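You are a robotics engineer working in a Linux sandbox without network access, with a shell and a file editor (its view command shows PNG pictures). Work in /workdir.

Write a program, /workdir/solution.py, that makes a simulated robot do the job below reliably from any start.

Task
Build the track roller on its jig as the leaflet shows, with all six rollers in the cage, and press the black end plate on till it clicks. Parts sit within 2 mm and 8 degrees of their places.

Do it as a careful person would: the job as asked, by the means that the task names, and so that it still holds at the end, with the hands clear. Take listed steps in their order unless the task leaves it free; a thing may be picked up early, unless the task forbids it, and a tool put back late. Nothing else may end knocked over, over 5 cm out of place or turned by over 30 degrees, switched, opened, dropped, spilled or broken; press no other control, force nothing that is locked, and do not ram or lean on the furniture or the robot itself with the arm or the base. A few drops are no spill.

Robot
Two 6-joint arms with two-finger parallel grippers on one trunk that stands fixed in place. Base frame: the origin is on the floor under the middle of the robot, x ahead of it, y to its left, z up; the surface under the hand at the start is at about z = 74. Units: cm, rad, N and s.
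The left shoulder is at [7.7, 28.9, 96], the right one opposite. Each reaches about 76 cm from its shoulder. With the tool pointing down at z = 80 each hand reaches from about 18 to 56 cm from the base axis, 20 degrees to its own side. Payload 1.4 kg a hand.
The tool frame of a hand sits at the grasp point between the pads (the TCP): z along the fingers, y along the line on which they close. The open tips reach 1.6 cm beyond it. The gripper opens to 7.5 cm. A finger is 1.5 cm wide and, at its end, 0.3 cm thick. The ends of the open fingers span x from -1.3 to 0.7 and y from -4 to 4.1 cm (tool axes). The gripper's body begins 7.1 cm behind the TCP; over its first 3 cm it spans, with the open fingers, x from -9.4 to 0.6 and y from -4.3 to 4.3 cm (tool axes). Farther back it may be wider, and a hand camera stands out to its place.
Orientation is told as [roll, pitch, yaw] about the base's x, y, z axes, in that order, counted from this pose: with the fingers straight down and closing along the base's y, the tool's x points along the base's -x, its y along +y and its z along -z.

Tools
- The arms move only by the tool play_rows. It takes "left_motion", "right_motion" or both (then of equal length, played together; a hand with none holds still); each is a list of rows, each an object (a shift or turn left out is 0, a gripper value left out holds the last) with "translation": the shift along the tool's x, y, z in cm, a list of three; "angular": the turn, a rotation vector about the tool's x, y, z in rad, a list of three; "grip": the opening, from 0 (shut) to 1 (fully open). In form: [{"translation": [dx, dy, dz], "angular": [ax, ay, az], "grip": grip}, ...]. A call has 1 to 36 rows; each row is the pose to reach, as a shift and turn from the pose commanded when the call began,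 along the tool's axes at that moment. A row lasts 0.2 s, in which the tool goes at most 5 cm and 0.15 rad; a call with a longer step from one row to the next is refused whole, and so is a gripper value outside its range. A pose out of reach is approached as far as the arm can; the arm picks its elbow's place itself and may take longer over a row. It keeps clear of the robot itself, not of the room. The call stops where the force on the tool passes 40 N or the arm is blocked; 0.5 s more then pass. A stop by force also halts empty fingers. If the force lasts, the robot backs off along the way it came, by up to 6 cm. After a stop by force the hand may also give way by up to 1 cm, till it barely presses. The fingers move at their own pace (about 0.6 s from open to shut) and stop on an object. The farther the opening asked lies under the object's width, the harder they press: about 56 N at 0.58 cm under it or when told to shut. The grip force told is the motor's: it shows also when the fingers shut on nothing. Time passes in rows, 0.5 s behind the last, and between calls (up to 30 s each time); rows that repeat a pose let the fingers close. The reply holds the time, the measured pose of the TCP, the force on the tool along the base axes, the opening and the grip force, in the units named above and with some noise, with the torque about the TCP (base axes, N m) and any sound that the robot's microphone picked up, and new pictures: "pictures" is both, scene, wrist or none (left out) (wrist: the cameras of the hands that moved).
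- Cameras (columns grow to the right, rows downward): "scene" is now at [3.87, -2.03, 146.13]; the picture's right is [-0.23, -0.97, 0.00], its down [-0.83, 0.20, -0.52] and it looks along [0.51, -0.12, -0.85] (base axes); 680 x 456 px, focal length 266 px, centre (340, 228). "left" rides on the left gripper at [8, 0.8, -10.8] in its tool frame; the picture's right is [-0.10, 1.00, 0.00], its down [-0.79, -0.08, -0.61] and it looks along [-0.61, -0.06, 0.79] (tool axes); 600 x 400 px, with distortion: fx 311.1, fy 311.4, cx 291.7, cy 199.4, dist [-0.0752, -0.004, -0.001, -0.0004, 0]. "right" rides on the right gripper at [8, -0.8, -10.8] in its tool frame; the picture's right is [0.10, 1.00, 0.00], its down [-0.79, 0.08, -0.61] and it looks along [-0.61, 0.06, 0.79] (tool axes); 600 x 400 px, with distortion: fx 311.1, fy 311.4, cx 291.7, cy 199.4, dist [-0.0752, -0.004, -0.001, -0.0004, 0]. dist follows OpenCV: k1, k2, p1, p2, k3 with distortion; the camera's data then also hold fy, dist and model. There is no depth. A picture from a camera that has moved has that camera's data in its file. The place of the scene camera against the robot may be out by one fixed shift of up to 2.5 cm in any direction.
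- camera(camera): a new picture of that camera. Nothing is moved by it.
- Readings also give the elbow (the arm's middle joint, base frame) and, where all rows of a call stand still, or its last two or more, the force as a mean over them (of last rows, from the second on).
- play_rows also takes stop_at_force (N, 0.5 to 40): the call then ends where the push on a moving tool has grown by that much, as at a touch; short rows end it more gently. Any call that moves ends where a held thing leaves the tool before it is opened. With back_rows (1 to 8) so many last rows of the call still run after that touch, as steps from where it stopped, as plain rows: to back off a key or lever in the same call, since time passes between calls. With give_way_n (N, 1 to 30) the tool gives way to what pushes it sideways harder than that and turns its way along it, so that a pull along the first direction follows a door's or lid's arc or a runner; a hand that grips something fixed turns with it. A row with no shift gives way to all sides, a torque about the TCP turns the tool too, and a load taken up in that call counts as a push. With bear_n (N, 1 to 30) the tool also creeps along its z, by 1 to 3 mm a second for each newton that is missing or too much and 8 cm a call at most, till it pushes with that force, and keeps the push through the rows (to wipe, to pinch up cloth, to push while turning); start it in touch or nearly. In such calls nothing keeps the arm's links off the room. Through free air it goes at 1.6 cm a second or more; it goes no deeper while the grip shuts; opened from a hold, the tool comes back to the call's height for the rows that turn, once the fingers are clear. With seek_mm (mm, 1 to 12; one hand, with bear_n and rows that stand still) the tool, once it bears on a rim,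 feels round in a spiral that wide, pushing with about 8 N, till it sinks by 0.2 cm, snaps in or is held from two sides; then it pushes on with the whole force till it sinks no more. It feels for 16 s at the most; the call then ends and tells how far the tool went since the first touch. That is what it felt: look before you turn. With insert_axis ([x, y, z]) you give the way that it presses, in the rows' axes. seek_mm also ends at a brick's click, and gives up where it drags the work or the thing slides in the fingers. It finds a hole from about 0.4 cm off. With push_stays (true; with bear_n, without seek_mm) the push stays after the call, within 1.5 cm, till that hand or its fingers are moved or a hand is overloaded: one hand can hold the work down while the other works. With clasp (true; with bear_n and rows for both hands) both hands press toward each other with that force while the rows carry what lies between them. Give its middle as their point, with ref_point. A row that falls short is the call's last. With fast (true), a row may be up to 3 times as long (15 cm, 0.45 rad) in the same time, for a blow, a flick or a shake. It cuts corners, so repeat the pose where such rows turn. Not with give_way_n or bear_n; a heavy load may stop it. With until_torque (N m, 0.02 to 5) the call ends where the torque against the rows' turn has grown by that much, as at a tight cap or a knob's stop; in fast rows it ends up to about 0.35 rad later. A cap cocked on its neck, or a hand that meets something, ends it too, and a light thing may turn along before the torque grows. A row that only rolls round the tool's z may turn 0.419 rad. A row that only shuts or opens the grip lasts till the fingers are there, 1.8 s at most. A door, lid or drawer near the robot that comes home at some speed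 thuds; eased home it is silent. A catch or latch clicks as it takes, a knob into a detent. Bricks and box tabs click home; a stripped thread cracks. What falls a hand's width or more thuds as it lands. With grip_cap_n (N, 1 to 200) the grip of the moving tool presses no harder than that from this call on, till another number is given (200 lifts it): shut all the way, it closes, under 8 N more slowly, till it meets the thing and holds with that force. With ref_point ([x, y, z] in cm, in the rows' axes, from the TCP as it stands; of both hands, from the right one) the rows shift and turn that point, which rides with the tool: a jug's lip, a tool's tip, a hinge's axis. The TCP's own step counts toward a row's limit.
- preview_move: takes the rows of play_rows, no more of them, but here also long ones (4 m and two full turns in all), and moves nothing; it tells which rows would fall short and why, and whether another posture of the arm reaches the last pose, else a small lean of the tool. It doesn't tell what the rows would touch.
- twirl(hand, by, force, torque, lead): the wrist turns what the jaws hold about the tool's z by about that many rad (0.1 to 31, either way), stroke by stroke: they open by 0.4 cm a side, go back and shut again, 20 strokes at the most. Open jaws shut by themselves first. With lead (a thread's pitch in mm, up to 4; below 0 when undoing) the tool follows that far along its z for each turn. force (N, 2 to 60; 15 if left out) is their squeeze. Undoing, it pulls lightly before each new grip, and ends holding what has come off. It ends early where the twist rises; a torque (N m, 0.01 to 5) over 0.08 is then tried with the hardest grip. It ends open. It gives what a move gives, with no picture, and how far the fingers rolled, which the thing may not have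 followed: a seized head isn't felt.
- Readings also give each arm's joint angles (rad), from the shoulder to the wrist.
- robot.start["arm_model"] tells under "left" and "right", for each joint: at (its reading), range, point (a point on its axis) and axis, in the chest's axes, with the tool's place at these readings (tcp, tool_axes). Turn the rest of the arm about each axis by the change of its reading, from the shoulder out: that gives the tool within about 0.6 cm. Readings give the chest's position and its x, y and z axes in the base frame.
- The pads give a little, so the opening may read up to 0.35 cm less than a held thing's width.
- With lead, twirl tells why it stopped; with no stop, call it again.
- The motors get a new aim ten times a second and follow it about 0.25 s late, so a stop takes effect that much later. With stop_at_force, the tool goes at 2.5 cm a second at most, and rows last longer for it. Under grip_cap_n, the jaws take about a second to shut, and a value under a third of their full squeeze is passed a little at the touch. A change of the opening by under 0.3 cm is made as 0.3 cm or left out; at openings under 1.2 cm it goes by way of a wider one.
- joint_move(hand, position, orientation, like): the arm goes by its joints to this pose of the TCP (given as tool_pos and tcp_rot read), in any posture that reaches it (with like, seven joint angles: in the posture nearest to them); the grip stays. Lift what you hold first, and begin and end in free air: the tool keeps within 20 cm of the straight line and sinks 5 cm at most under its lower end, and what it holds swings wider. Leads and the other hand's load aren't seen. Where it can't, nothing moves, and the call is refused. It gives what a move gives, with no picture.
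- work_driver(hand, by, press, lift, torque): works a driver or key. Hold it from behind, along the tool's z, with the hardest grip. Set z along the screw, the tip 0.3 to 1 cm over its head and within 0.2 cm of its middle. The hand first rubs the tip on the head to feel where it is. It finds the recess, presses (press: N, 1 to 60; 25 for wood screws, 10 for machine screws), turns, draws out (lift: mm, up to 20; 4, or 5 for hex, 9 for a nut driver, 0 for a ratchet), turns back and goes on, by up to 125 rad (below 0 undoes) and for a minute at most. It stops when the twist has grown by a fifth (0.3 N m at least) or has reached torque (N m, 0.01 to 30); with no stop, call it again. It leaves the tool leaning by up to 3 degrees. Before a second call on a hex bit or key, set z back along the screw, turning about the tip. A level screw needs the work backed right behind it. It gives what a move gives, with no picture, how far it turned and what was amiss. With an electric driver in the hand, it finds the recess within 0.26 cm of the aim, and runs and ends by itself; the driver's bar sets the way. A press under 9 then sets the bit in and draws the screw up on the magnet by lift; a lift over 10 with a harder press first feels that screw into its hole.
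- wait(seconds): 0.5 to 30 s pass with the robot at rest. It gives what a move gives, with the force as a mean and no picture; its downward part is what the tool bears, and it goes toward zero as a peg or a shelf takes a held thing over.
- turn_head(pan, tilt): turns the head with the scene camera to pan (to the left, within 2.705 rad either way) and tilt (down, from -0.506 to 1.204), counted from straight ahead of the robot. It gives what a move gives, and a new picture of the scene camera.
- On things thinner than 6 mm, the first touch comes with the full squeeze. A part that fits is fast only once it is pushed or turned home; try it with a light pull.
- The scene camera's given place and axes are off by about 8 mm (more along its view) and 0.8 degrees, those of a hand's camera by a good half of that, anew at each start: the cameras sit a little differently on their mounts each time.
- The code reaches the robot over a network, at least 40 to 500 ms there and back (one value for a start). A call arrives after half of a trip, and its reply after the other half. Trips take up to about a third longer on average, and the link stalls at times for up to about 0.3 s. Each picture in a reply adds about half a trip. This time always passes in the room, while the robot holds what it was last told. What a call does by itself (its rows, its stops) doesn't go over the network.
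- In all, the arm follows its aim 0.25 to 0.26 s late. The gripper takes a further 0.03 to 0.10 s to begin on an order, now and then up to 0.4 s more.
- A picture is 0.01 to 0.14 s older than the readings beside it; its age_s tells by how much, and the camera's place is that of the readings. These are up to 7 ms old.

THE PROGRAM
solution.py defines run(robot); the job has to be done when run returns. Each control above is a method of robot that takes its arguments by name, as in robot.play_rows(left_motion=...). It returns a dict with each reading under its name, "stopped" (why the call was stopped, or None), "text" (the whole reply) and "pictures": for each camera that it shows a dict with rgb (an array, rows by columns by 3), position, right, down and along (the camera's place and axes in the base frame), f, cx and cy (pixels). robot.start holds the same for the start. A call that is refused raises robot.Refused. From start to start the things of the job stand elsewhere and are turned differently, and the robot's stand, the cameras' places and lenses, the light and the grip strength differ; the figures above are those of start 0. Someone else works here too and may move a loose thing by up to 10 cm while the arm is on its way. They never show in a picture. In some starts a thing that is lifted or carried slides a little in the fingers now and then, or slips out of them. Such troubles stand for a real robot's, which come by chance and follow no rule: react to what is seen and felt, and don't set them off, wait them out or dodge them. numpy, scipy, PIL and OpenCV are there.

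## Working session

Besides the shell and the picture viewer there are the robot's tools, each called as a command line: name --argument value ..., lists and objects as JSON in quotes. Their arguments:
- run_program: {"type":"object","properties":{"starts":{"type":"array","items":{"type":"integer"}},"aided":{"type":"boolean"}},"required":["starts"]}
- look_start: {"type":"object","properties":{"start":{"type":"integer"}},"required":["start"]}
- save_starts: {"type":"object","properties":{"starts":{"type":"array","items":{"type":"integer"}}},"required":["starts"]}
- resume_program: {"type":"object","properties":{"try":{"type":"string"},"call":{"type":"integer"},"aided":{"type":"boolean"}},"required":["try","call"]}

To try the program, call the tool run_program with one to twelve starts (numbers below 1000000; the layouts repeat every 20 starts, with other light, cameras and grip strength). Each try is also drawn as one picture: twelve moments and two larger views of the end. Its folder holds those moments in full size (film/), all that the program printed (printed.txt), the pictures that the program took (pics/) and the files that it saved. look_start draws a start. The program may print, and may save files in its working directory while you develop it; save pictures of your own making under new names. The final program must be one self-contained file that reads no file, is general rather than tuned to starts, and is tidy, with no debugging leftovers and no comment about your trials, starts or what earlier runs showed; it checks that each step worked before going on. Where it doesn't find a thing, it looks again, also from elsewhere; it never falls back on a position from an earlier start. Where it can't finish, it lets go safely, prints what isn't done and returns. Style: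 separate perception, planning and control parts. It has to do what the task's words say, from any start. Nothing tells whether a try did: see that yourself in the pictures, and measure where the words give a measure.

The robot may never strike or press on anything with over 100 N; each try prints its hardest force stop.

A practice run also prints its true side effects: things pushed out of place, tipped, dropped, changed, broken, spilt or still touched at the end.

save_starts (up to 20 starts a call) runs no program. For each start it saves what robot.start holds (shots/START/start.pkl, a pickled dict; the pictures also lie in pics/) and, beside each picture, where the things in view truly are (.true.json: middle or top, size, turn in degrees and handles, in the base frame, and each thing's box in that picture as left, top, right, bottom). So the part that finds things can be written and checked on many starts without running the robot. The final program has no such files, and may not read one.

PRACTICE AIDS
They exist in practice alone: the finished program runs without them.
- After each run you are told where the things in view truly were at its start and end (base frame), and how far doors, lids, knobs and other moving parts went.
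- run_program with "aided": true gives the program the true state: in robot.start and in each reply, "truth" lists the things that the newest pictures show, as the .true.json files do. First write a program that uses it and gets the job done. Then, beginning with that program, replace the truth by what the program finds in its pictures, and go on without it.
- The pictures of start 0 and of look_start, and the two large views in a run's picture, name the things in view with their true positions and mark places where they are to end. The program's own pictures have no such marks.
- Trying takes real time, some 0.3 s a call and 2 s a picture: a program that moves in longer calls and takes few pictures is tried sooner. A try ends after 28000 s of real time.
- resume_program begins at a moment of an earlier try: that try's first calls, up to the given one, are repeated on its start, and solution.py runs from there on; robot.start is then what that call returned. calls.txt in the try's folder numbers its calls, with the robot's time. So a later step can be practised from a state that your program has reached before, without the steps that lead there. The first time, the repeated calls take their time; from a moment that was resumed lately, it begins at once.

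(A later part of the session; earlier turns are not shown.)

```bash
cd /workdir && cat src/e1_survey.py src/e2_close.py
```

```text
# ======================================================================================
# Perception: the bench
# ======================================================================================


class TopView:
    """Views of the bench, laid onto a grid at any height and blended."""

    def __init__(self, views, middle, reach, cell=0.2):
        self.views, self.grid, self.layers = views, Grid(middle, reach, cell), {}

    def layer(self, feature, height):
        if (feature, height) not in self.layers:
            total = count = 0
            for view in self.views:
                pixels = view.pixels(self.grid.points(TABLE + height))
                shown = view.shows(pixels) * view.sample(view.unblocked, pixels)
                total, count = total + shown * view.sample(getattr(view, feature), pixels), count + shown
            self.layers[feature, height] = total / np.maximum(count, 1)
        return self.layers[feature, height]

    def in_plain_view(self, margin):
        """The cells that, with a margin round them, show in one of the views."""
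        shown = np.zeros(self.grid.xy.shape[:2], bool)
        for view in self.views:
            pixels = view.pixels(self.grid.points(TABLE + 1))
            shown |= view.shows(pixels) & (view.sample(view.unblocked, pixels) > 0.5)
        return ndimage.distance_transform_edt(shown) * self.grid.cell > margin

    def ring(self, feature, height, inner, outer, arc=(-np.pi, np.pi)):
        """For each cell, the feature's mean over a ring round it, or over an arc of that."""
        def shape(x, y):
            radius, angle = np.hypot(x, y), np.arctan2(y, x)
            return (radius >= inner) & (radius <= outer) & (angle >= arc[0]) & (angle <= arc[1])
        return self.grid.mean_over(self.layer(feature, height), shape, outer)

    def all_round(self, *ring):
        """Like ring, but of its faintest sixth."""
        return np.min([self.ring(*ring, (start, start + np.pi / 3))
                       for start in np.arange(-3, 3) * np.pi / 3], axis=0)

    def likeness(self, kind):
        """For each cell, how much it looks as if such a part stood on the table there."""
        ring, all_round = self.ring, self.all_round
        if kind is ROLLER:
            return ring("steel", 2.0, 0, 0.45) * ramp(-ring("foreign", 2.0, 1.1, 1.7), -0.5, -0.1)
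        alone = ramp(-ring("foreign", 0.7, 3.5, 4.3), -0.75, -0.35)
        if kind is CAGE:
            return alone * ramp(all_round("brass", 0.8, 1.2, 2.2) - ring("brass", 0.8, 3, 4) / 2, 0, 0.35)
        if kind is TYRE:
            return alone * all_round("steel", 2.35, 2.45, 2.85) * ramp(-ring("steel", 2.35, 0, 2), -0.8, -0.3)
        white_ring = ramp(ring("shade", 0.8, 2.0, 2.4) - ring("shade", 0.8, 1.45, 1.75), 0.15, 0.45)
        if kind is RACE:
            return alone * all_round("steel", 0.5, 1.8, 2.4) * (1 - ndimage.maximum_filter(white_ring, 5))
        return (alone * white_ring * ramp(all_round("shade", 0.8, 2.0, 2.4), 0.1, 0.45)
                * ramp(ring("steel", 0.8, 1.2, 2.3), 0.25, 0.55))

    def peaks(self, kind, scores, least, height=0.0):
        """The things that the scores point at, the best first."""
        tops = (scores >= ndimage.maximum_filter(scores, 7)) & (scores > least)
        things = []
        for score, xy in sorted(zip(scores[tops], self.grid.xy[tops]), key=lambda top: -top[0]):
            if all(apart(xy, thing.foot) > 2 * kind.radius for thing in things):
                things.append(Thing(kind, upright(np.r_[xy, TABLE + height]), float(score)))
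        return things


BLOCK_HALF, BLOCK_HEIGHT = (4.0, 5.8), 1.2
BLOCK_HOLES = np.array([(x, y, 0) for x in (-2.1, 2.1) for y in (-4.0, 0, 4.0)])


def spot_block(above):
    """The pose of the wooden block, known by its six holes, or None."""
    darker = above.ring("shade", BLOCK_HEIGHT, 0, 0.5) - above.ring("shade", BLOCK_HEIGHT, 0.9, 1.4)
    filled = above.ring("steel", BLOCK_HEIGHT + 1, 0, 0.5)
    holes = np.maximum(ramp(darker, 0, 0.4), filled) * (1 - above.ring("foreign", BLOCK_HEIGHT, 0.9, 2.5)) ** 3
    best = (0.2, None)
    for yaw in np.radians(np.arange(-90, 90, 3)):
        marks = np.sort([np.roll(holes, -np.rint(hole[:2] / above.grid.cell).astype(int), (0, 1))
                         for hole in carry(turn(2, yaw), BLOCK_HOLES)], axis=0)[:4].mean(0)
        cell = np.unravel_index(np.argmax(marks), marks.shape)
        if marks[cell] > best[0]:
            best = (marks[cell], upright(np.r_[above.grid.xy[cell], TABLE], yaw))
    return best[1]


def spot_fallen_roller(view, point):
    """The pose of a roller that lies on its side near point, or None: a steel oblong."""
    above = TopView([view], point, 3.0, 0.05)
    steel = ndimage.binary_opening(above.layer("steel", point[2] - TABLE + 1.05) > 0.5, iterations=3)
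    patches, count = ndimage.label(steel)
    for cells in sorted((above.grid.xy[patches == index + 1] for index in range(count)),
                        key=lambda cells: apart(cells.mean(0), point))[:1]:
        spreads, ways = np.linalg.eigh(np.cov(cells.T))
        breadth, length = np.sqrt(12 * spreads)
        if 1.5 < length < 2.6 and 0.45 < breadth < min(1.25, length / 1.55):
            across = ways[:, 0]
            to_eye = unit(view.eye - point)[:2] @ across
            middle = cells.mean(0) - 0.2 * to_eye * across
            return upright(np.r_[middle, point[2]], np.arctan2(ways[1, 1], ways[0, 1]))
    return None


@dataclass
class Solid:
    """An upright prism that stands on a rectangle widened by radius. Where a touch from
    above does no harm, the room over it counts several times."""

    pose: np.ndarray
    half: tuple
    radius: float
    top: float
    over: float = 1.0

    def beyond(self, points):
        return beyond_box(carry(invert(self.pose), points), self.half) - self.radius

    def distance(self, points):
        return np.maximum(self.beyond(points), self.over * (points[..., 2] - self.top))


def overlap(one, other):
    return apart(one.foot, other.foot) < one.kind.radius + other.kind.radius - 0.3


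class Bench:
    """What is known of the bench: the jig, the block, the parts, and what else is there."""

    BAY = 25.0

    def __init__(self, view, jig):
        self.jig, self.loose, self.built, self.refuted = jig, [], [], []
        above = TopView([view], (44, 0), 48)
        self.grid = above.grid
        cells = self.grid.points(TABLE)
        hidden = cells[..., 0] < PLATFORM + 6
        foreign = above.layer("foreign", 0) * (apart(cells, self.axis) > 9)
        bulk = self.grid.mean_over(foreign, lambda x, y: np.hypot(x, y) < 4.5, 4.5) > 0.72
        self.scenery = (self.distance_to(bulk) < 2.8) & ~hidden
        self.block = spot_block(TopView([view], self.axis, 26))
        self.survey(above)
        self.heights = self.other_heights(above, (foreign > 0.5) & ~hidden)

    @property
    def axis(self):
        return place_of(self.jig)

    def beyond_block(self, points):
        if self.block is None:
            return np.full(np.shape(points)[:-1], np.inf)
        return beyond_box(carry(invert(self.block), points), BLOCK_HALF)

    def ground(self, point):
        """The point dropped onto what carries a part there: jig plate, block or table."""
        on_plate = beyond_box(carry(invert(self.jig), point), PLATE_HALF) < 0.2
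        height = PLATE_TOP if on_plate else TABLE + BLOCK_HEIGHT * (self.beyond_block(point) < 0)
        return np.r_[point[:2], height]

    def distance_to(self, cells):
        return ndimage.distance_transform_edt(~cells) * self.grid.cell

    def other_heights(self, above, foreign):
        """How high things may stand that are no part of the job. Leaflets lean back."""
        cells = self.grid.points(TABLE)
        for thing in (thing for kind in PARTS for thing in self.likeliest(kind)):
            foreign &= apart(cells, thing.foot) > thing.kind.radius + 0.5 + 0.9 * thing.kind.height
        foreign = ndimage.binary_opening(foreign, iterations=2)
        pale = above.layer("steel", 0) * (above.layer("shade", 0) < -0.1)
        paper = self.scenery & (self.grid.mean_over(pale, lambda x, y: np.hypot(x, y) < 4, 4) > 0.2)
        slope = 2.2 * self.distance_to(~(self.scenery | foreign))
        others = foreign & (self.distance_to(paper) > 2)
        return np.where(self.distance_to(others) < 0.8, 6.0, 0) + np.minimum(slope, 27) * (
            (self.distance_to(paper) <= 2) & (foreign | self.scenery))

    def survey(self, above):
        """Notes what looks like a part on the table."""
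        cells = above.grid.points(TABLE)
        local = carry(invert(self.jig), cells)
        plausible = (~self.grid.lookup(self.scenery, cells) & (cells[..., 0] > PLATFORM)
                     & (beyond_box(local, PLATE_HALF) > 0.5) & above.in_plain_view(1.2))
        weight = plausible * (1 - 0.55 * ramp(np.abs(local[..., 1]), self.BAY, self.BAY + 3))
        weight = weight * np.where(self.beyond_block(cells) < 1.0, 0.45, 1)
        things = [thing for kind in PARTS if self.missing(kind)
                  for thing in above.peaks(kind, above.likeness(kind) * weight, 0.3)]
        for thing in sorted(things, key=lambda thing: -thing.claim):
            thing.score *= 0.6 ** len(self.vain_looks(thing))
            self.suspect(thing)

    def survey_jig(self, views):
        """Notes the rollers on and close to the jig, whose tops agree in many views."""
        above = TopView(views, self.axis, 10.0, 0.1)
        local = carry(invert(self.jig), above.grid.points(TABLE))
        beyond = beyond_box(local, PLATE_HALF)
        on_plate = ((beyond < 0.2) & (apart(local, 0 * Z) > (3.4 if self.built else 2.6))
                    & (apart(np.abs(local), WASHER) > 1.0))
        beside = (beyond > 0.4) & (beyond < 3.0)
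        for kind, height, top, plausible in ((ROLLER, PLATE_TOP - TABLE, 2.8, on_plate),
                                             (ROLLER, 0, 2.0, beside), (FALLEN_ROLLER, 0, 1.0, beside)):
            scores = above.ring("steel", top, 0, 0.4) - above.ring("steel", top, 0.9, 1.3)
            for thing in above.peaks(kind, scores * plausible, 0.45, height):
                if kind is ROLLER:
                    thing.score, thing.sure = 1.0, True
                    self.loose = [other for other in self.loose
                                  if other.part is not ROLLER or apart(other.foot, thing.foot) > 1.1]
                if not any(overlap(thing, other) for other in self.loose):
                    self.loose.append(thing)

    def suspect(self, thing):
        """Notes a thing, unless another has a better claim to its spot."""
        rivals = [other for other in self.loose if overlap(thing, other)]
        if all((thing.claim, thing.score) > (other.claim, other.score) for other in rivals):
            self.loose = [other for other in self.loose if other not in rivals] + [thing]

    def vain_looks(self, thing):
        """From where such a thing has been looked for at its spot, in vain."""
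        return [eye for other, eye in self.refuted
                if other.part is thing.part and apart(other.foot, thing.foot) < 1.5]

    def missing(self, kind):
        """How many parts of the kind the work on the jig still lacks."""
        return (6 if kind is ROLLER else 1) - sum(thing.kind is kind for thing in self.built)

    def likeliest(self, kind):
        """The loose things most likely to be the missing parts of the kind."""
        things = [thing for thing in self.loose if thing.part is kind]
        return sorted(things, key=lambda thing: -thing.score)[:self.missing(kind)]

    def seats(self, kind):
        """The poses on the jig that wait for a part of the kind."""
        if kind is not ROLLER:
            return [self.jig @ upright(kind.seat * Z, np.pi / 6)]
        cage = next(thing for thing in self.built if thing.kind is CAGE)
        pockets = [upright(self.axis + ROLLER.seat * Z, heading_of(cage.pose) + k * np.pi / 3)
                   @ shift(PITCH_RADIUS * X) for k in range(6)]
        return [pocket for pocket in pockets if all(
            thing.kind is not ROLLER or apart(thing.foot, place_of(pocket)) > 0.8 for thing in self.built)]

    def confirm(self, thing):
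        """Takes a part as found by a close look, in place of whatever was suspected there."""
        self.loose = [other for other in self.loose if not overlap(thing, other)] + [thing]
        shadow = thing.kind.radius + 1.5 + 0.9 * thing.kind.height
        self.heights[(apart(self.grid.xy, thing.foot) < shadow) & ~self.scenery] = 0

    def build_in(self, thing):
        """Takes a part as seated on the jig."""
        foot = np.r_[(thing.foot if thing.kind is ROLLER else self.axis)[:2], TABLE + thing.kind.seat]
        self.built.append(Thing(thing.kind, upright(foot, heading_of(thing.pose)), sure=True))
        self.loose = [other for other in self.loose
                      if self.missing(other.part) and apart(other.foot, self.axis) > 3]

    def solids(self, without=None):
        """What stands in a hand's way, other than the heights and the thing left out."""
        solids = [Solid(upright([0, 0, 0]), (PLATFORM + 0.6, 44), 0, 85.9),
                  Solid(self.jig, PLATE_HALF, 0.05, PLATE_TOP + 0.4),
                  Solid(self.jig, (0, 0), 2.2, TABLE + 2.0), Solid(self.jig, (0, 0), 0.5, TABLE + 3.9)]
        if self.block is not None:
            solids.append(Solid(self.block, BLOCK_HALF, 0.3, TABLE + BLOCK_HEIGHT))
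        likely = [thing for kind in PARTS for thing in self.likeliest(kind)]
        for thing in self.built + [thing for thing in self.loose if thing in likely or thing.score > 0.7]:
            if thing is not without:
                margin, over = (0, 4) if thing in self.built else (0.25, 1)
                solids += [Solid(thing.pose, (0, 0), outer + margin, thing.foot[2] + top, over)
                           for _, outer, _, top in thing.kind.body]
        return solids

# ======================================================================================
# Perception: close looks
# ======================================================================================

LEAST_SUPPORT = {RACE: 0.45, CAGE: 0.35, TYRE: 0.35, ROLLER: 0.3, END_PLATE: 0.6}


def bodies(things, drift=np.eye(4)):
    return [tubes(drift @ thing.pose, thing.kind.body) for thing in things]


def fit_part(view, kind, guess, spread, reach=0.0, heights=(0.0,), blockers=()):
    fitter = OutlineFitter(view, kind.outline, kind.core, blockers)
    return fitter.fit(guess, spread, reach, heights, (3, 2, 2, 2))


def locate(view, kind, guess, blockers=(), known=False):
    """Fits a part that stands near guess. Where its place is known, what an oblique view
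    disagrees by is in part put down to the camera's height."""
    turns = np.radians([0, 15, 30, -15]) if kind is CAGE and not known else [0.0]
    spread = np.r_[(0.2, 0.2, 0.15) if known else (0.8, 0.8, 0.03), 0.003, 0.003,
                   0.1 if kind is CAGE else 1e-4]
    fit = max((fit_part(view, kind, guess @ turn(2, angle), spread, 0.8, blockers=blockers)
               for angle in turns), key=lambda fit: fit.support)
    dbg('locate', kind.name, fit.support, fit.seen, 10 * step_between(guess, fit.pose)[:3], fits=[(kind.name, fit.pose)]) #dbg
    return Fit(upright(place_of(fit.pose), heading_of(fit.pose)), fit.support, fit.seen)


def shows_part(fit, kind):
    return fit.support > LEAST_SUPPORT[kind] and fit.seen > 0.3


def recognise(view, bench, thing, reach):
    """The part, exactly placed, if the view shows it within reach of where it was; or None."""
    kind, foot = thing.part, thing.foot
    above = TopView([view], foot, reach + 5)
    peaks = above.peaks(kind, above.likeness(kind) * (apart(above.grid.xy, foot) < reach), 0.3)
    dbg('recognise', kind.name, thing.foot, thing.score, [(p.score, p.foot - foot) for p in peaks]) #dbg
    stands_there = thing.sure and kind is ROLLER and TopView([view], foot, 0.3, 0.1).layer(
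        "steel", foot[2] - TABLE + kind.height).mean() > 0.7
    if not stands_there:
        if not peaks:
            return None
        foot = bench.ground(min(peaks, key=lambda peak: apart(peak.foot, foot) - 3 * peak.score).foot)
    fallen = spot_fallen_roller(view, foot) if kind is ROLLER else None
    if fallen is not None:
        return Thing(FALLEN_ROLLER, fallen, sure=True)
    fit = locate(view, kind, upright(foot), bodies(bench.built) + [tubes(bench.jig, JIG_BODY)])
    return Thing(kind, fit.pose, sure=True) if shows_part(fit, kind) else None


def relocate(view, bench, thing):
    """A known part's pose in the terms of the view, or None if it has gone. Where the view
    can't tell, the pose stands."""
    if not in_sight(view, thing.foot[None] + thing.kind.height * Z, [in_platform])[0]:
        return thing.pose
    if thing.kind is FALLEN_ROLLER:
        pose = spot_fallen_roller(view, thing.foot)
        if pose is None or apart(place_of(pose), thing.foot) > 0.8:
            return None
        return pose @ turn(2, np.pi * ((invert(thing.pose) @ pose)[0, 0] < 0))
    fit = locate(view, thing.kind, thing.pose, bodies(bench.built), known=True)
    return fit.pose if shows_part(fit, thing.kind) else None


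def sight_jig(view, bench, blockers=()):
    """How the jig shows in a close view; None if it doesn't."""
    fit = OutlineFitter(view, jig_outline, JIG_BODY, bodies(bench.built) + list(blockers)).fit(
        bench.jig, [0.25, 0.25, 0.2, 0.01, 0.01, 0.01], 0.5, windows=(4, 3, 2, 2))
    dbg(fits=[('jig', fit.pose)]) #dbg
    if fit.seen > 0.3: dbg('jig', fit.support, fit.seen, step_between(bench.jig, fit.pose) * [10, 10, 10, 57, 57, 57]) #dbg
    return fit if fit.support > 0.55 and fit.seen > 0.3 else None


def sight_load(view, kind, guess, loose, blockers=()):
    """Fits the held part. loose: it may have slid between the fingers since guess."""
    swing = 0.01 if kind is ROLLER else 0.03
    spread = [0.3, 0.04, 0.15, 0.006, swing, 0.02 if kind is CAGE else 1e-4] if loose else [
        0.15, 0.06, 0.02, 0.004, 0.004, 0.03 if kind is CAGE else 1e-4]
    fit = fit_part(view, kind, guess, spread, 0.25, blockers=blockers)
    dbg('load', fit.support, fit.seen, step_between(guess, fit.pose) * [10, 10, 10, 57, 57, 57], fits=[(kind.name, fit.pose)]) #dbg
    return fit


def sight_gap(view, jig, blockers):
    """How far the middle of the gap between race and tyre lies off the jig's axis."""
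    seat = jig @ shift(TYRE.seat * Z)
    fit = fit_part(view, TYRE, seat, [0.1, 0.1, 0.01, 0.002, 0.002, 1e-4], 0.2, blockers=blockers)
    dbg('gap', fit.support, 10 * (place_of(fit.pose) - place_of(seat)), fits=[('tyre', fit.pose)]) #dbg
    return 0.4 * (place_of(fit.pose) - place_of(seat)) * shows_part(fit, TYRE)


def sight_work(view, bench, kind, seats):
    """The part that a steep view, tied to the jig, shows at or over one of the seats; or None."""
    spread = [0.1, 0.1, 0.2, 0.03, 0.03, 0.1 if kind is CAGE else 1e-4]
    best, found = LEAST_SUPPORT[kind], None
    for seat in seats:
        for height in np.array([0, 0.6, 1.0]) * (kind.entry - kind.seat):
            fit = fit_part(view, kind, seat @ shift(height * Z), spread, 0.2,
                           blockers=bodies(thing for thing in bench.built if thing.kind is not ROLLER))
            top = view.pixels(carry(fit.pose, Grid((0, 0), 0.3, 0.1).points(kind.height)))
            solid = kind is not ROLLER or view.sample(view.steel, top).mean() > 0.5
            if solid: dbg('work', kind.name, height, fit.support, fit.seen, step_between(seat, fit.pose) * [10, 10, 10, 57, 57, 57]) #dbg
            worth = fit.support - 0.12 * (height > 0)
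            if solid and fit.seen > 0.3 and worth > best:
                best, found = worth, Thing(kind, fit.pose, sure=True)
    if found: dbg(fits=[(kind.name, found.pose)]) #dbg
    return found


def is_seated(thing, seats):
    """Whether a part on the jig is down on one of the seats, as near as a view can tell."""
    seat = min(seats, key=lambda seat: apart(place_of(seat), thing.foot))
    turned = thing.kind is CAGE and abs(wrap(heading_of(invert(seat) @ thing.pose), np.pi / 3)) > 0.11
    proud = thing.foot[2] - seat[2, 3] > 0.6
    return not (turned or proud or apart(place_of(seat), thing.foot) > 0.35)
```

```bash
cd /workdir && cat src/f_plan.py src/g_arm.py
```

```text
# ======================================================================================
# Planning
# ======================================================================================

TILTS = np.radians([-12, 0, 8, 15, 22, 29, 36, 43, 50])
RIGHTING_TILTS = np.radians([(-25, 50), (-21, 53), (-17, 55)])
RISE = 2.5
PRESS_OPENING = 3.0


def hand_points(opening):
    """Points on the skin of the hand, in the tool's frame, densest at the fingertips."""
    points = []
    for z in (TIP, 1.3, 1.0, 0.6, 0.1, -0.5, -1.2, -2.0, -2.7, -3.8, -4.7, -6.0):
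        xs = np.linspace(finger_back(z), TIP_FRONT, 4 if z > 0 else 6)
        points += [(x, side * (opening / 2 + depth), z) for x in xs for side in (1, -1)
                   for depth in (0, finger_thickness(z))]
    points += [(x, y, -7.1) for x in (-9.4, -6, -3, TIP_FRONT) for y in (-4.4, -2, 0, 2, 4.4)]
    points += [(x, y, z) for x, z in ((4, -10.1), (8, -10.1), (10.1, -12.2), (9, -15))
               for y in (-2.9, 0, 2.9)]
    points += [(-4.4 + 3.5 * x, 3.5 * y, z) for x, y, _ in spoke(np.arange(8) * np.pi / 4)
               for z in (-13, -18, -23)]
    return np.array(points)


def carried(poses, points):
    """For each of many poses, the points that ride with it."""
    return np.einsum("nij,pj->npi", poses[:, :3, :3], points) + place_of(poses)[:, None]


def grasp_pose(kind, foot, yaw, tilt):
    """The tool pose(s) that hold a part whose underside is at foot."""
    yaw, tilt = np.broadcast_arrays(yaw, tilt)
    pad = 0.35 + 0 * tilt if kind is FALLEN_ROLLER else 0.05 + 0.2 * np.clip(tilt / 0.5, -1, 1)
    ahead = TIP * np.sin(tilt) - pad * np.cos(tilt)
    below = TIP * np.cos(tilt) + np.maximum(TIP_FRONT * np.sin(tilt), TIP_BACK * np.sin(tilt))
    return hand_pose(foot - ahead[..., None] * spoke(yaw) + (kind.grip_height + below)[..., None] * Z,
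                     yaw, tilt)


def grasp_yaws(kind, pose):
    """The turns of the hand at which the fingers may take a part."""
    if kind.facets:
        return heading_of(pose) + np.arange(kind.facets) * 2 * np.pi / kind.facets
    return np.radians(np.arange(0, 360, 10))


@dataclass
class Move:
    """A way to take a thing and put it down: the arm, its yaw and tilt at either end, and
    where the part is to be."""

    cost: float
    side: str = None
    take: tuple = None
    put: tuple = None
    goal: np.ndarray = None


class Planner:
    """Chooses arms, grasps and paths that keep clear of the bench's things."""

    CAMERA = np.array([8.0, 0, -10.8])
    TOO_COSTLY = 12.0

    def __init__(self, bench, models):
        self.bench, self.models = bench, models

    def reach_cost(self, side, tools, rise):
        model = self.models[side]
        angles = model.angles(np.stack([tools, shift(rise * Z) @ tools]))
        slack = model.kin.slack(angles).min(0)
        return np.where(slack > 0.035, 2 * np.exp(-np.abs(slack) / 0.12) + 0.5 * angles[0, :, 4] ** 2, np.inf)

    def clearance(self, tools, points, without=None):
        """How far the points keep from known solids, and how far above unknown things."""
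        spots = carried(tools, points)
        room = np.where(points[:, 2] < -3, spots[..., 2] - TABLE - 0.5, 9).min(1)
        for solid in self.bench.solids(without):
            near = solid.beyond(place_of(tools)) < 18
            if near.any():
                room[near] = np.minimum(room[near], solid.distance(spots[near]).min(1))
        heights = self.bench.grid.lookup(self.bench.heights, spots)
        return room, np.where(heights > 0, spots[..., 2] - TABLE - heights, 9).min(1)

    def sight_cost(self, tools, point, without=None):
        """Above zero where something stands between the camera and the point."""
        eyes = carried(tools, self.CAMERA[None])
        rays = point + (eyes - point) * np.linspace(0.1, 1, 25)[:, None]
        room = np.min([solid.distance(rays).min(1) for solid in self.bench.solids(without)], axis=0)
        return ramp(-room, -1.0, 0.0)

    def cost(self, side, tools, opening, without=None, rise=6.0):
        """How awkward each pose is for an arm; infinite where it can't be taken."""
        costs = self.reach_cost(side, tools, rise)
        able = np.isfinite(costs)
        if able.any():
            room, headroom = self.clearance(tools[able], hand_points(opening), without)
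            costs[able] += (np.where(room > 0.12, 0.8 / (np.clip(room, 0, 2) + 0.1), np.inf)
                            + 2 * np.maximum(1.5 - headroom, 0))
        return costs

    def grasp_costs(self, side, kind, pose, tilts, opening, without=None):
        """For each tilt, the least cost of holding a part at pose, and the yaw for it."""
        yaws = grasp_yaws(kind, pose)
        tools = grasp_pose(kind, place_of(pose), yaws, tilts[:, None]).reshape(-1, 4, 4)
        costs = self.cost(side, tools, opening, without)
        costs += 2 * self.sight_cost(shift(2 * Z) @ tools, place_of(pose) + (kind.height + 1) * Z, without)
        costs = costs.reshape(len(tilts), -1)
        return costs.min(1), yaws[costs.argmin(1)]

    def mounting(self, thing, last_side=None):
        """The best move of a part onto the jig. A roller is best seen with the hand upright."""
        kind = thing.kind
        if kind is FALLEN_ROLLER:
            return Move(np.inf)
        goals = [seat @ shift(kind.fall * Z) for seat in self.bench.seats(kind)]
        dislike = np.where(TILTS < 0.55, 3 * np.tan(0.6 + np.clip(TILTS, 0, 0.55)) - 2, np.inf)
        return self.transfer(thing, goals, last_side, dislike if kind is ROLLER else 0)

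    def transfer(self, thing, goals, last_side=None, dislike=0):
        """The best move of a thing to one of the goal poses. dislike: a cost for each tilt."""
        best, kind = Move(np.inf), thing.kind
        for side in self.models:
            take, take_yaws = self.grasp_costs(side, kind, thing.pose, TILTS, kind.opening, thing)
            take += 4 * (TILTS - 0.1) ** 2 + dislike + 0.5 * (side != last_side)
            for goal in goals if np.isfinite(take).any() else ():
                put, put_yaws = self.grasp_costs(side, kind, goal, TILTS, release_opening(kind), thing)
                k = np.argmin(take + put)
                if take[k] + put[k] < best.cost:
                    best = Move(take[k] + put[k], side, (take_yaws[k], TILTS[k]), (put_yaws[k], TILTS[k]), goal)
        return best

    def righting(self, thing):
        """The best move that stands a fallen roller up, by tilting the hand that holds it."""
        best, (first, last) = Move(np.inf), RIGHTING_TILTS.T
        yaws = np.radians(np.arange(0, 360, 15))
        for side in self.models:
            take, take_yaws = self.grasp_costs(side, FALLEN_ROLLER, thing.pose, first, ROLLER.opening, thing)
            for k in np.flatnonzero(np.isfinite(take)):
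                for spot in self.free_spots(thing, 16):
                    tools = righted_pose(first[k], spot, yaws, last[k])
                    put = self.cost(side, tools, ROLLER.opening, thing) + 0.03 * apart(spot, thing.foot)
                    if take[k] + put.min() < best.cost:
                        best = Move(take[k] + put.min(), side, (take_yaws[k], first[k]),
                                    (yaws[put.argmin()], last[k]), upright(spot))
        return best

    def free_spots(self, thing, count):
        """Places on the bare table, within easy reach, with the most room round them."""
        bench = self.bench
        cells = bench.grid.points(TABLE)[::8, ::8]
        room = np.min([bench.distance_to((bench.heights > 0) | bench.scenery)[::8, ::8]]
                      + [solid.beyond(cells) for solid in bench.solids(thing)], axis=0)
        reach = np.min([np.abs(apart(cells, model.kin.base) - 38) for model in self.models.values()], axis=0)
        fit = (room > thing.kind.radius + 2.5) & (cells[..., 0] > PLATFORM + 10) & (
            apart(cells, bench.axis) > 11) & (np.abs(carry(invert(bench.jig), cells)[..., 1]) < bench.BAY - 5)
        worth = np.minimum(room, 8) - 0.5 * np.maximum(reach - 4, 0) - 0.1 * apart(cells, thing.foot)
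        spots = []
        for spot in cells[fit][np.argsort(-worth[fit])]:
            if len(spots) < count and all(apart(spot, other) > 4 for other in spots + [thing.foot]):
                spots.append(spot)
        return spots

    def relay(self, thing, last_side=None):
        """The best move to a free spot, from where the next one will be easier."""
        goals = []
        for spot in self.free_spots(thing, 4):
            shoulder = min((model.kin.base for model in self.models.values()), key=lambda base: apart(base, spot))
            goals.append(upright(spot, np.arctan2(*(spot - shoulder)[1::-1])))
        return self.transfer(thing, goals, last_side)

    def unloading(self, side, thing, tilt):
        """The best move that puts a thing, already held at that tilt, on a free spot."""
        best = Move(np.inf)
        for spot in self.free_spots(thing, 16):
            goal = upright(spot, np.arctan2(*(spot - self.models[side].kin.base)[1::-1]))
            (cost,), (yaw,) = self.grasp_costs(side, thing.kind, goal, np.array([tilt]), thing.kind.opening)
            if cost < best.cost:
                best = Move(cost, side, (yaw, tilt), (yaw, tilt), goal)
        return best

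    def pressing(self, last_side=None):
        """The arm and tool pose in which the fingertips stand on the seated end plate."""
        yaws = np.radians(np.arange(0, 360, 10))
        tools = hand_pose(self.bench.axis + (END_PLATE.seat + END_PLATE.height + TIP) * Z, yaws, 0 * yaws)
        return self.cheapest(tools, {side: self.cost(side, shift(0.6 * Z) @ tools, PRESS_OPENING)
                                     + 0.5 * (side != last_side) for side in self.models})

    @staticmethod
    def cheapest(tools, costs):
        """The arm and pose of the least cost; Nones if no arm can take any."""
        side = min(costs, key=lambda side: costs[side].min())
        return (side, tools[costs[side].argmin()]) if np.isfinite(costs[side].min()) else (None, None)

    def sweep(self):
        """Points whose close views cover the job's part of the bench, the nearest first."""
        points = carry(self.bench.jig, [(x, y, 0) for x in (-20, -7, 9) for y in (-17, 0, 17)])
        points[:, 0] = np.maximum(points[:, 0], PLATFORM + 5)
        return [point + 5 * Z for point in points]

    def viewpoint(self, point, last_side=None, without=None, avoid=()):
        """The arm and tool pose for a steep, close look at point, unlike those in avoid."""
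        yaws, tilts = np.meshgrid(np.radians(np.arange(0, 360, 15)), np.radians(np.arange(-25, 51, 12.5)))
        tools = np.vstack([hand_pose(point + height * Z + back * spoke(yaws), yaws, tilts).reshape(-1, 4, 4)
                           for height, back in ((5, 0), (6, -4), (10, -3))])
        eyes = carried(tools, self.CAMERA[None])[:, 0]
        extra = (3 * apart(eyes, point) / (eyes[:, 2] - point[2]) + 0.15 * np.linalg.norm(eyes - point, axis=1)
                 + 8 * self.sight_cost(tools, point, without)
                 + sum(4 * ramp(-np.linalg.norm(eyes - eye, axis=1), -12, -4) for eye in avoid))
        return self.cheapest(tools, {side: self.cost(side, tools, FULL_OPENING, rise=RISE) + extra
                                     + 1.5 * (side != last_side) for side in self.models})

    def tour(self, side, count, rng):
        """Tool poses from which the arm's camera sees the jig in many different ways."""
        yaws, tilts = rng.uniform(-np.pi, np.pi, 4000), rng.uniform(-0.4, 0.6, 4000)
        aims = unit(np.c_[rng.uniform(-0.35, 0.35, 4000), rng.uniform(-0.38, -0.25, 4000), np.ones(4000)])
        aims = carry(self.models[side].mount(), aims * rng.uniform(18, 27, (4000, 1)))
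        tools = hand_pose(self.bench.axis + Z, yaws, tilts) @ shift(-aims)
        tools = tools[self.reach_cost(side, tools, RISE) < 1.5]
        room, headroom = self.clearance(tools, hand_points(FULL_OPENING))
        tools = tools[(room > 3.5) & (headroom > 3.5) & (tools[:, 2, 3] > TABLE + 9)][:count]
        return tools[np.argsort(self.models[side].angles(tools)[:, 5])]

    def route(self, side, start, end, opening, load=None):
        """Joint rows from start to end, lifted over whatever is between. load: the part
        that rides with the tool."""
        model, bench = self.models[side], self.bench
        first, last = model.tool(start), model.tool(end)
        count = int(max(np.abs(end - start).max() / 0.07, 1.2 * np.linalg.norm(place_of(last - first)) / 2.2)) + 2
        angles = np.linspace(start, end, count)
        tools = np.array([model.tool(row) for row in angles])
        points = hand_points(opening)
        if load:
            points = np.vstack([points, carry(load.pose, load.kind.radius * spoke(np.arange(8) * np.pi / 4))])
        spots = carried(tools, points)
        tallest = max([kind.height for kind in PARTS if bench.missing(kind) - (load is not None and kind is load.kind)] + [2.0])
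        roof = TABLE + np.maximum(bench.grid.lookup(ndimage.maximum_filter(bench.heights, 11), spots), tallest)
        for solid in bench.solids():
            roof = np.where(solid.beyond(spots) < 2.0, np.maximum(roof, solid.top), roof)
        needed = np.maximum(roof + (2.5 if load is None else 1.4) - spots[..., 2], 0).max(1)
        steps = np.abs(np.arange(count) - np.arange(count)[:, None])
        lifts = (needed - 1.0 * np.maximum(steps - 1, 0)).max(1)
        up, down = (np.arange(0, lifts[k], 1.0) for k in (0, -1))
        path = np.vstack([shift(np.outer(up, Z)) @ first, shift(np.outer(lifts, Z)) @ tools,
                          shift(np.outer(down[::-1], Z)) @ last])
        return list(np.clip(model.angles(path), *(model.kin.limits + [0.01, -0.01]).T))[1:]


def release_opening(kind):
    return kind.grip_width + 0.6 if kind is ROLLER else kind.opening


def righted_pose(first_tilt, spot, yaw, tilt):
    """The tool pose(s) in which a fallen roller, taken at first_tilt, stands on its edge at spot."""
    middle = carry(invert(grasp_pose(FALLEN_ROLLER, 0 * Z, 0.0, first_tilt)), ROLLER.radius * Z)
    lean = np.pi / 2 - (tilt - first_tilt)
    height = ROLLER.height / 2 * np.cos(lean) + ROLLER.radius * np.sin(lean)
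    return hand_pose(spot + height * Z + 0 * spoke(yaw), yaw, tilt) @ shift(-middle)

# ======================================================================================
# Control: one arm
# ======================================================================================


class Arm:
    """Moves one arm along joint paths and makes up for the friction in its joints.

    Each joint is commanded ahead by what it trails, and exact poses are always entered
    from the same side. What is left of the error goes into the believed command.
    """

    TRAIL = np.array([0.004, 0.020, 0.010, 0.008, 0.010, 0.014])
    SIDEWAYS = np.array([1.0, 0, 0, 0, 1.0, 1.0])
    WIND_UP = 0.018
    ROWS_A_CALL = 36

    def __init__(self, robot, side):
        self.robot, self.side = robot, side
        self.kin = Kinematics(robot.start, side)
        self.grip, self.clicks = 1.0, 0
        self.read(robot.start)
        self.forget_command()

    def read(self, reply):
        tool = shift(reply[self.side + "_tool_pos"])
        tool[:3, :3] = Rotation.from_euler("xyz", reply[self.side + "_tcp_rot"]).as_matrix()
        self.angles = self.kin.angles(tool @ FINGERS_DOWN)
        self.width = float(reply[self.side + "_width"])
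        self.clicks += any(sound in str(reply.get("heard")) for sound in ("snap", "click"))
        self.reply = reply

    def forget_command(self):
        """After a stop the command is unknown: take it to be where the arm is."""
        self.command, self.goal = self.angles.copy(), self.angles.copy()
        self.course = np.zeros(6)

    def send(self, steps, **options):
        rows = [{"translation": step[:3].tolist(), "angular": step[3:].tolist(), "grip": self.grip}
                for step in steps]
        self.read(self.robot.play_rows(**{self.side + "_motion": rows}, **options))

    def press(self, force, back):
        """Bears along the fingers till something clicks, then eases the command back till
        the tool has come away by back."""
        clicks = self.clicks
        for _ in range(2):
            self.send(np.zeros((25, 6)), bear_n=force)
            dbg('  bear', self.reply[self.side + '_contact_force'], self.reply[self.side + '_tool_pos'], self.reply.get('heard')) #dbg
            if self.clicks > clicks or self.reply["stopped"]:
                break
        pressed = self.kin.tool(self.angles)
        for _ in range(24):
            self.send(np.outer([0.4, 0.8, 1.2], np.r_[-Z, 0, 0, 0]))
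            if step_between(pressed, self.kin.tool(self.angles))[2] < -back:
                break
        dbg('  back', self.reply[self.side + '_contact_force'], self.reply[self.side + '_tool_pos']) #dbg
        self.forget_command()

    def play(self, commands, **options):
        """Plays rows of joint commands. Tells whether they ran to their end."""
        commands = [row for start, end in zip([self.command] + commands, commands)
                    for row in self.rows_between(start, end, 4.4, 0.135)]
        for first in range(0, len(commands), self.ROWS_A_CALL):
            part = commands[first:first + self.ROWS_A_CALL]
            start = self.kin.tool(self.command)
            self.send([step_between(start, pose) for pose in self.kin.tool(np.array(part))], **options)
            self.command = np.array(part[-1])
            if self.reply["stopped"]:
                self.forget_command()
                return False
        return True

    def rows_between(self, start, end, pace, swing=0.075):
        """Joint rows from start to end, with at most pace cm and swing rad in each."""
        step = step_between(self.kin.tool(start), self.kin.tool(end))
        count = max(np.linalg.norm(step[:3]) / pace, np.linalg.norm(step[3:]) / swing,
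                    np.abs(end - start).max() / swing)
        return list(np.linspace(start, end, int(count) + 2)[1:])

    def follow(self, rows, learn=0.0, **options):
        """Goes through joint rows, and makes up for that share of the error at the end."""
        commands, run = [], np.zeros(6)
        for row in rows:
            move = row - self.goal
            course = np.where(np.abs(move) > 4e-4, np.sign(move), self.course)
            run = np.where(course == self.course, run, 0) + np.abs(move)
            self.goal, self.course = row, course
            commands.append(row + course * self.TRAIL)
        if not self.play(commands + commands[-1:], **options):
            return False
        self.command = self.command + np.where(run > 0.012, self.angles - self.goal, 0) * learn
        return True


class Mishap(Exception):
    """A step went wrong in a way that another attempt may mend."""


class Hand:
    """An arm together with its model: it goes to true poses, grips and looks."""

    def __init__(self, robot, side):
        self.robot, self.side, self.arm = robot, side, Arm(robot, side)
        stated = stated_pose(robot.start["pictures"][side])
        self.model = ArmModel(self.arm.kin, invert(self.arm.kin.tool(self.arm.angles)) @ stated)
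        self.rest = np.array([0.95 if side == "left" else -0.95, -0.15, 1.55, 1.6, 0, 0])
        self.load = None

    @property
    def tool(self):
        return self.model.tool(self.arm.angles)

    @property
    def aim(self):
        return self.model.tool(self.arm.goal)

    def angles(self, tools):
        return np.clip(self.model.angles(tools), *(self.arm.kin.limits + [0.005, -0.005]).T)

    def picture(self):
        self.arm.play([self.arm.command], pictures="wrist")
        return self.arm.reply["pictures"][self.side], self.arm.angles, self.arm.width

    def view(self, picture=None):
        picture, angles, width = picture or self.picture()
        dbg(pose=self.model.camera(angles), tool=self.model.tool(angles), width=width, load=self.load and (self.load.kind.name, self.load.pose)) #dbg
        return View(picture, self.model.camera(angles),
                    [hand_blocker(self.model.tool(angles), width + 0.1), in_platform])

    @property
    def holds(self):
        return self.load is not None and self.arm.width > self.load.kind.grip_width - 0.6

    @property
    def carried(self):
        """The held part, where it now is in the room."""
        return Thing(self.load.kind, self.tool @ self.load.pose)

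    def follow(self, rows, learn=1.0, **options):
        ran = self.arm.follow(rows, learn, **options)
        if self.load and not self.holds:
            raise Mishap(f"the {self.load.kind.name} left the fingers")
        if not ran:
            raise Mishap(f"the {self.side} arm was stopped: {self.arm.reply['stopped']}")

    def line(self, start, end, pace):
        """Joint rows along the straight line between two sets of angles."""
        first = self.model.tool(start)
        step = step_between(first, self.model.tool(end))
        shares = np.linspace(0, 1, int(np.linalg.norm(step[:3]) / pace) + 2)[1:]
        rows = self.angles(np.array([first @ nudge(share * step) for share in shares]))
        rows += np.outer(shares, end - rows[-1]) + np.outer(1 - shares, start - self.angles(first))
        return list(np.where(Arm.SIDEWAYS, start + np.outer(shares, end - start), rows))

    def rise(self, height, pace=0.6):
        self.stroke(shift(height * Z) @ self.aim, pace)

    def stroke(self, tool, pace=0.35):
        """Goes up or down to a pose, leaving alone the joints that move the tool sideways."""
        end = np.where(Arm.SIDEWAYS, self.arm.goal, self.angles(tool))
        self.follow(self.line(self.arm.goal, end, pace), 0.0)

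    def enter(self, tool, learn=1.0):
        """Comes down to a nearby pose, with each joint arriving from its usual side."""
        end = self.angles(tool)
        top = np.where(Arm.SIDEWAYS, end, self.angles(shift(RISE * Z) @ tool))
        wind_up = Arm.SIDEWAYS * Arm.WIND_UP
        below = place_of(tool)[2] + RISE - place_of(self.aim)[2]
        start = self.angles(shift(max(below - 1, 0) * Z) @ self.aim)
        self.follow(self.line(self.arm.goal, start, 0.8) + self.arm.rows_between(start, top - wind_up, 1.0)
                    + [top - share * wind_up for share in (1, 0.6, 0.25, 0)] + self.line(top, end, 0.4), learn)

    def settle(self, tool, tolerance=0.05):
        """Enters a pose over again until the motors read that the fingertips are there."""
        for attempt in range(5):
            self.enter(tool, 0.5 if attempt else 1.0)
            if apart(carry(self.tool, TIP * Z), carry(tool, TIP * Z)) < tolerance * (1 + attempt / 3):
                return

    def open(self, opening):
        self.load = None
        self.move_fingers(opening)

    def move_fingers(self, opening):
        self.arm.grip = opening / FULL_OPENING
        self.arm.play([self.arm.command] * 3)
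```

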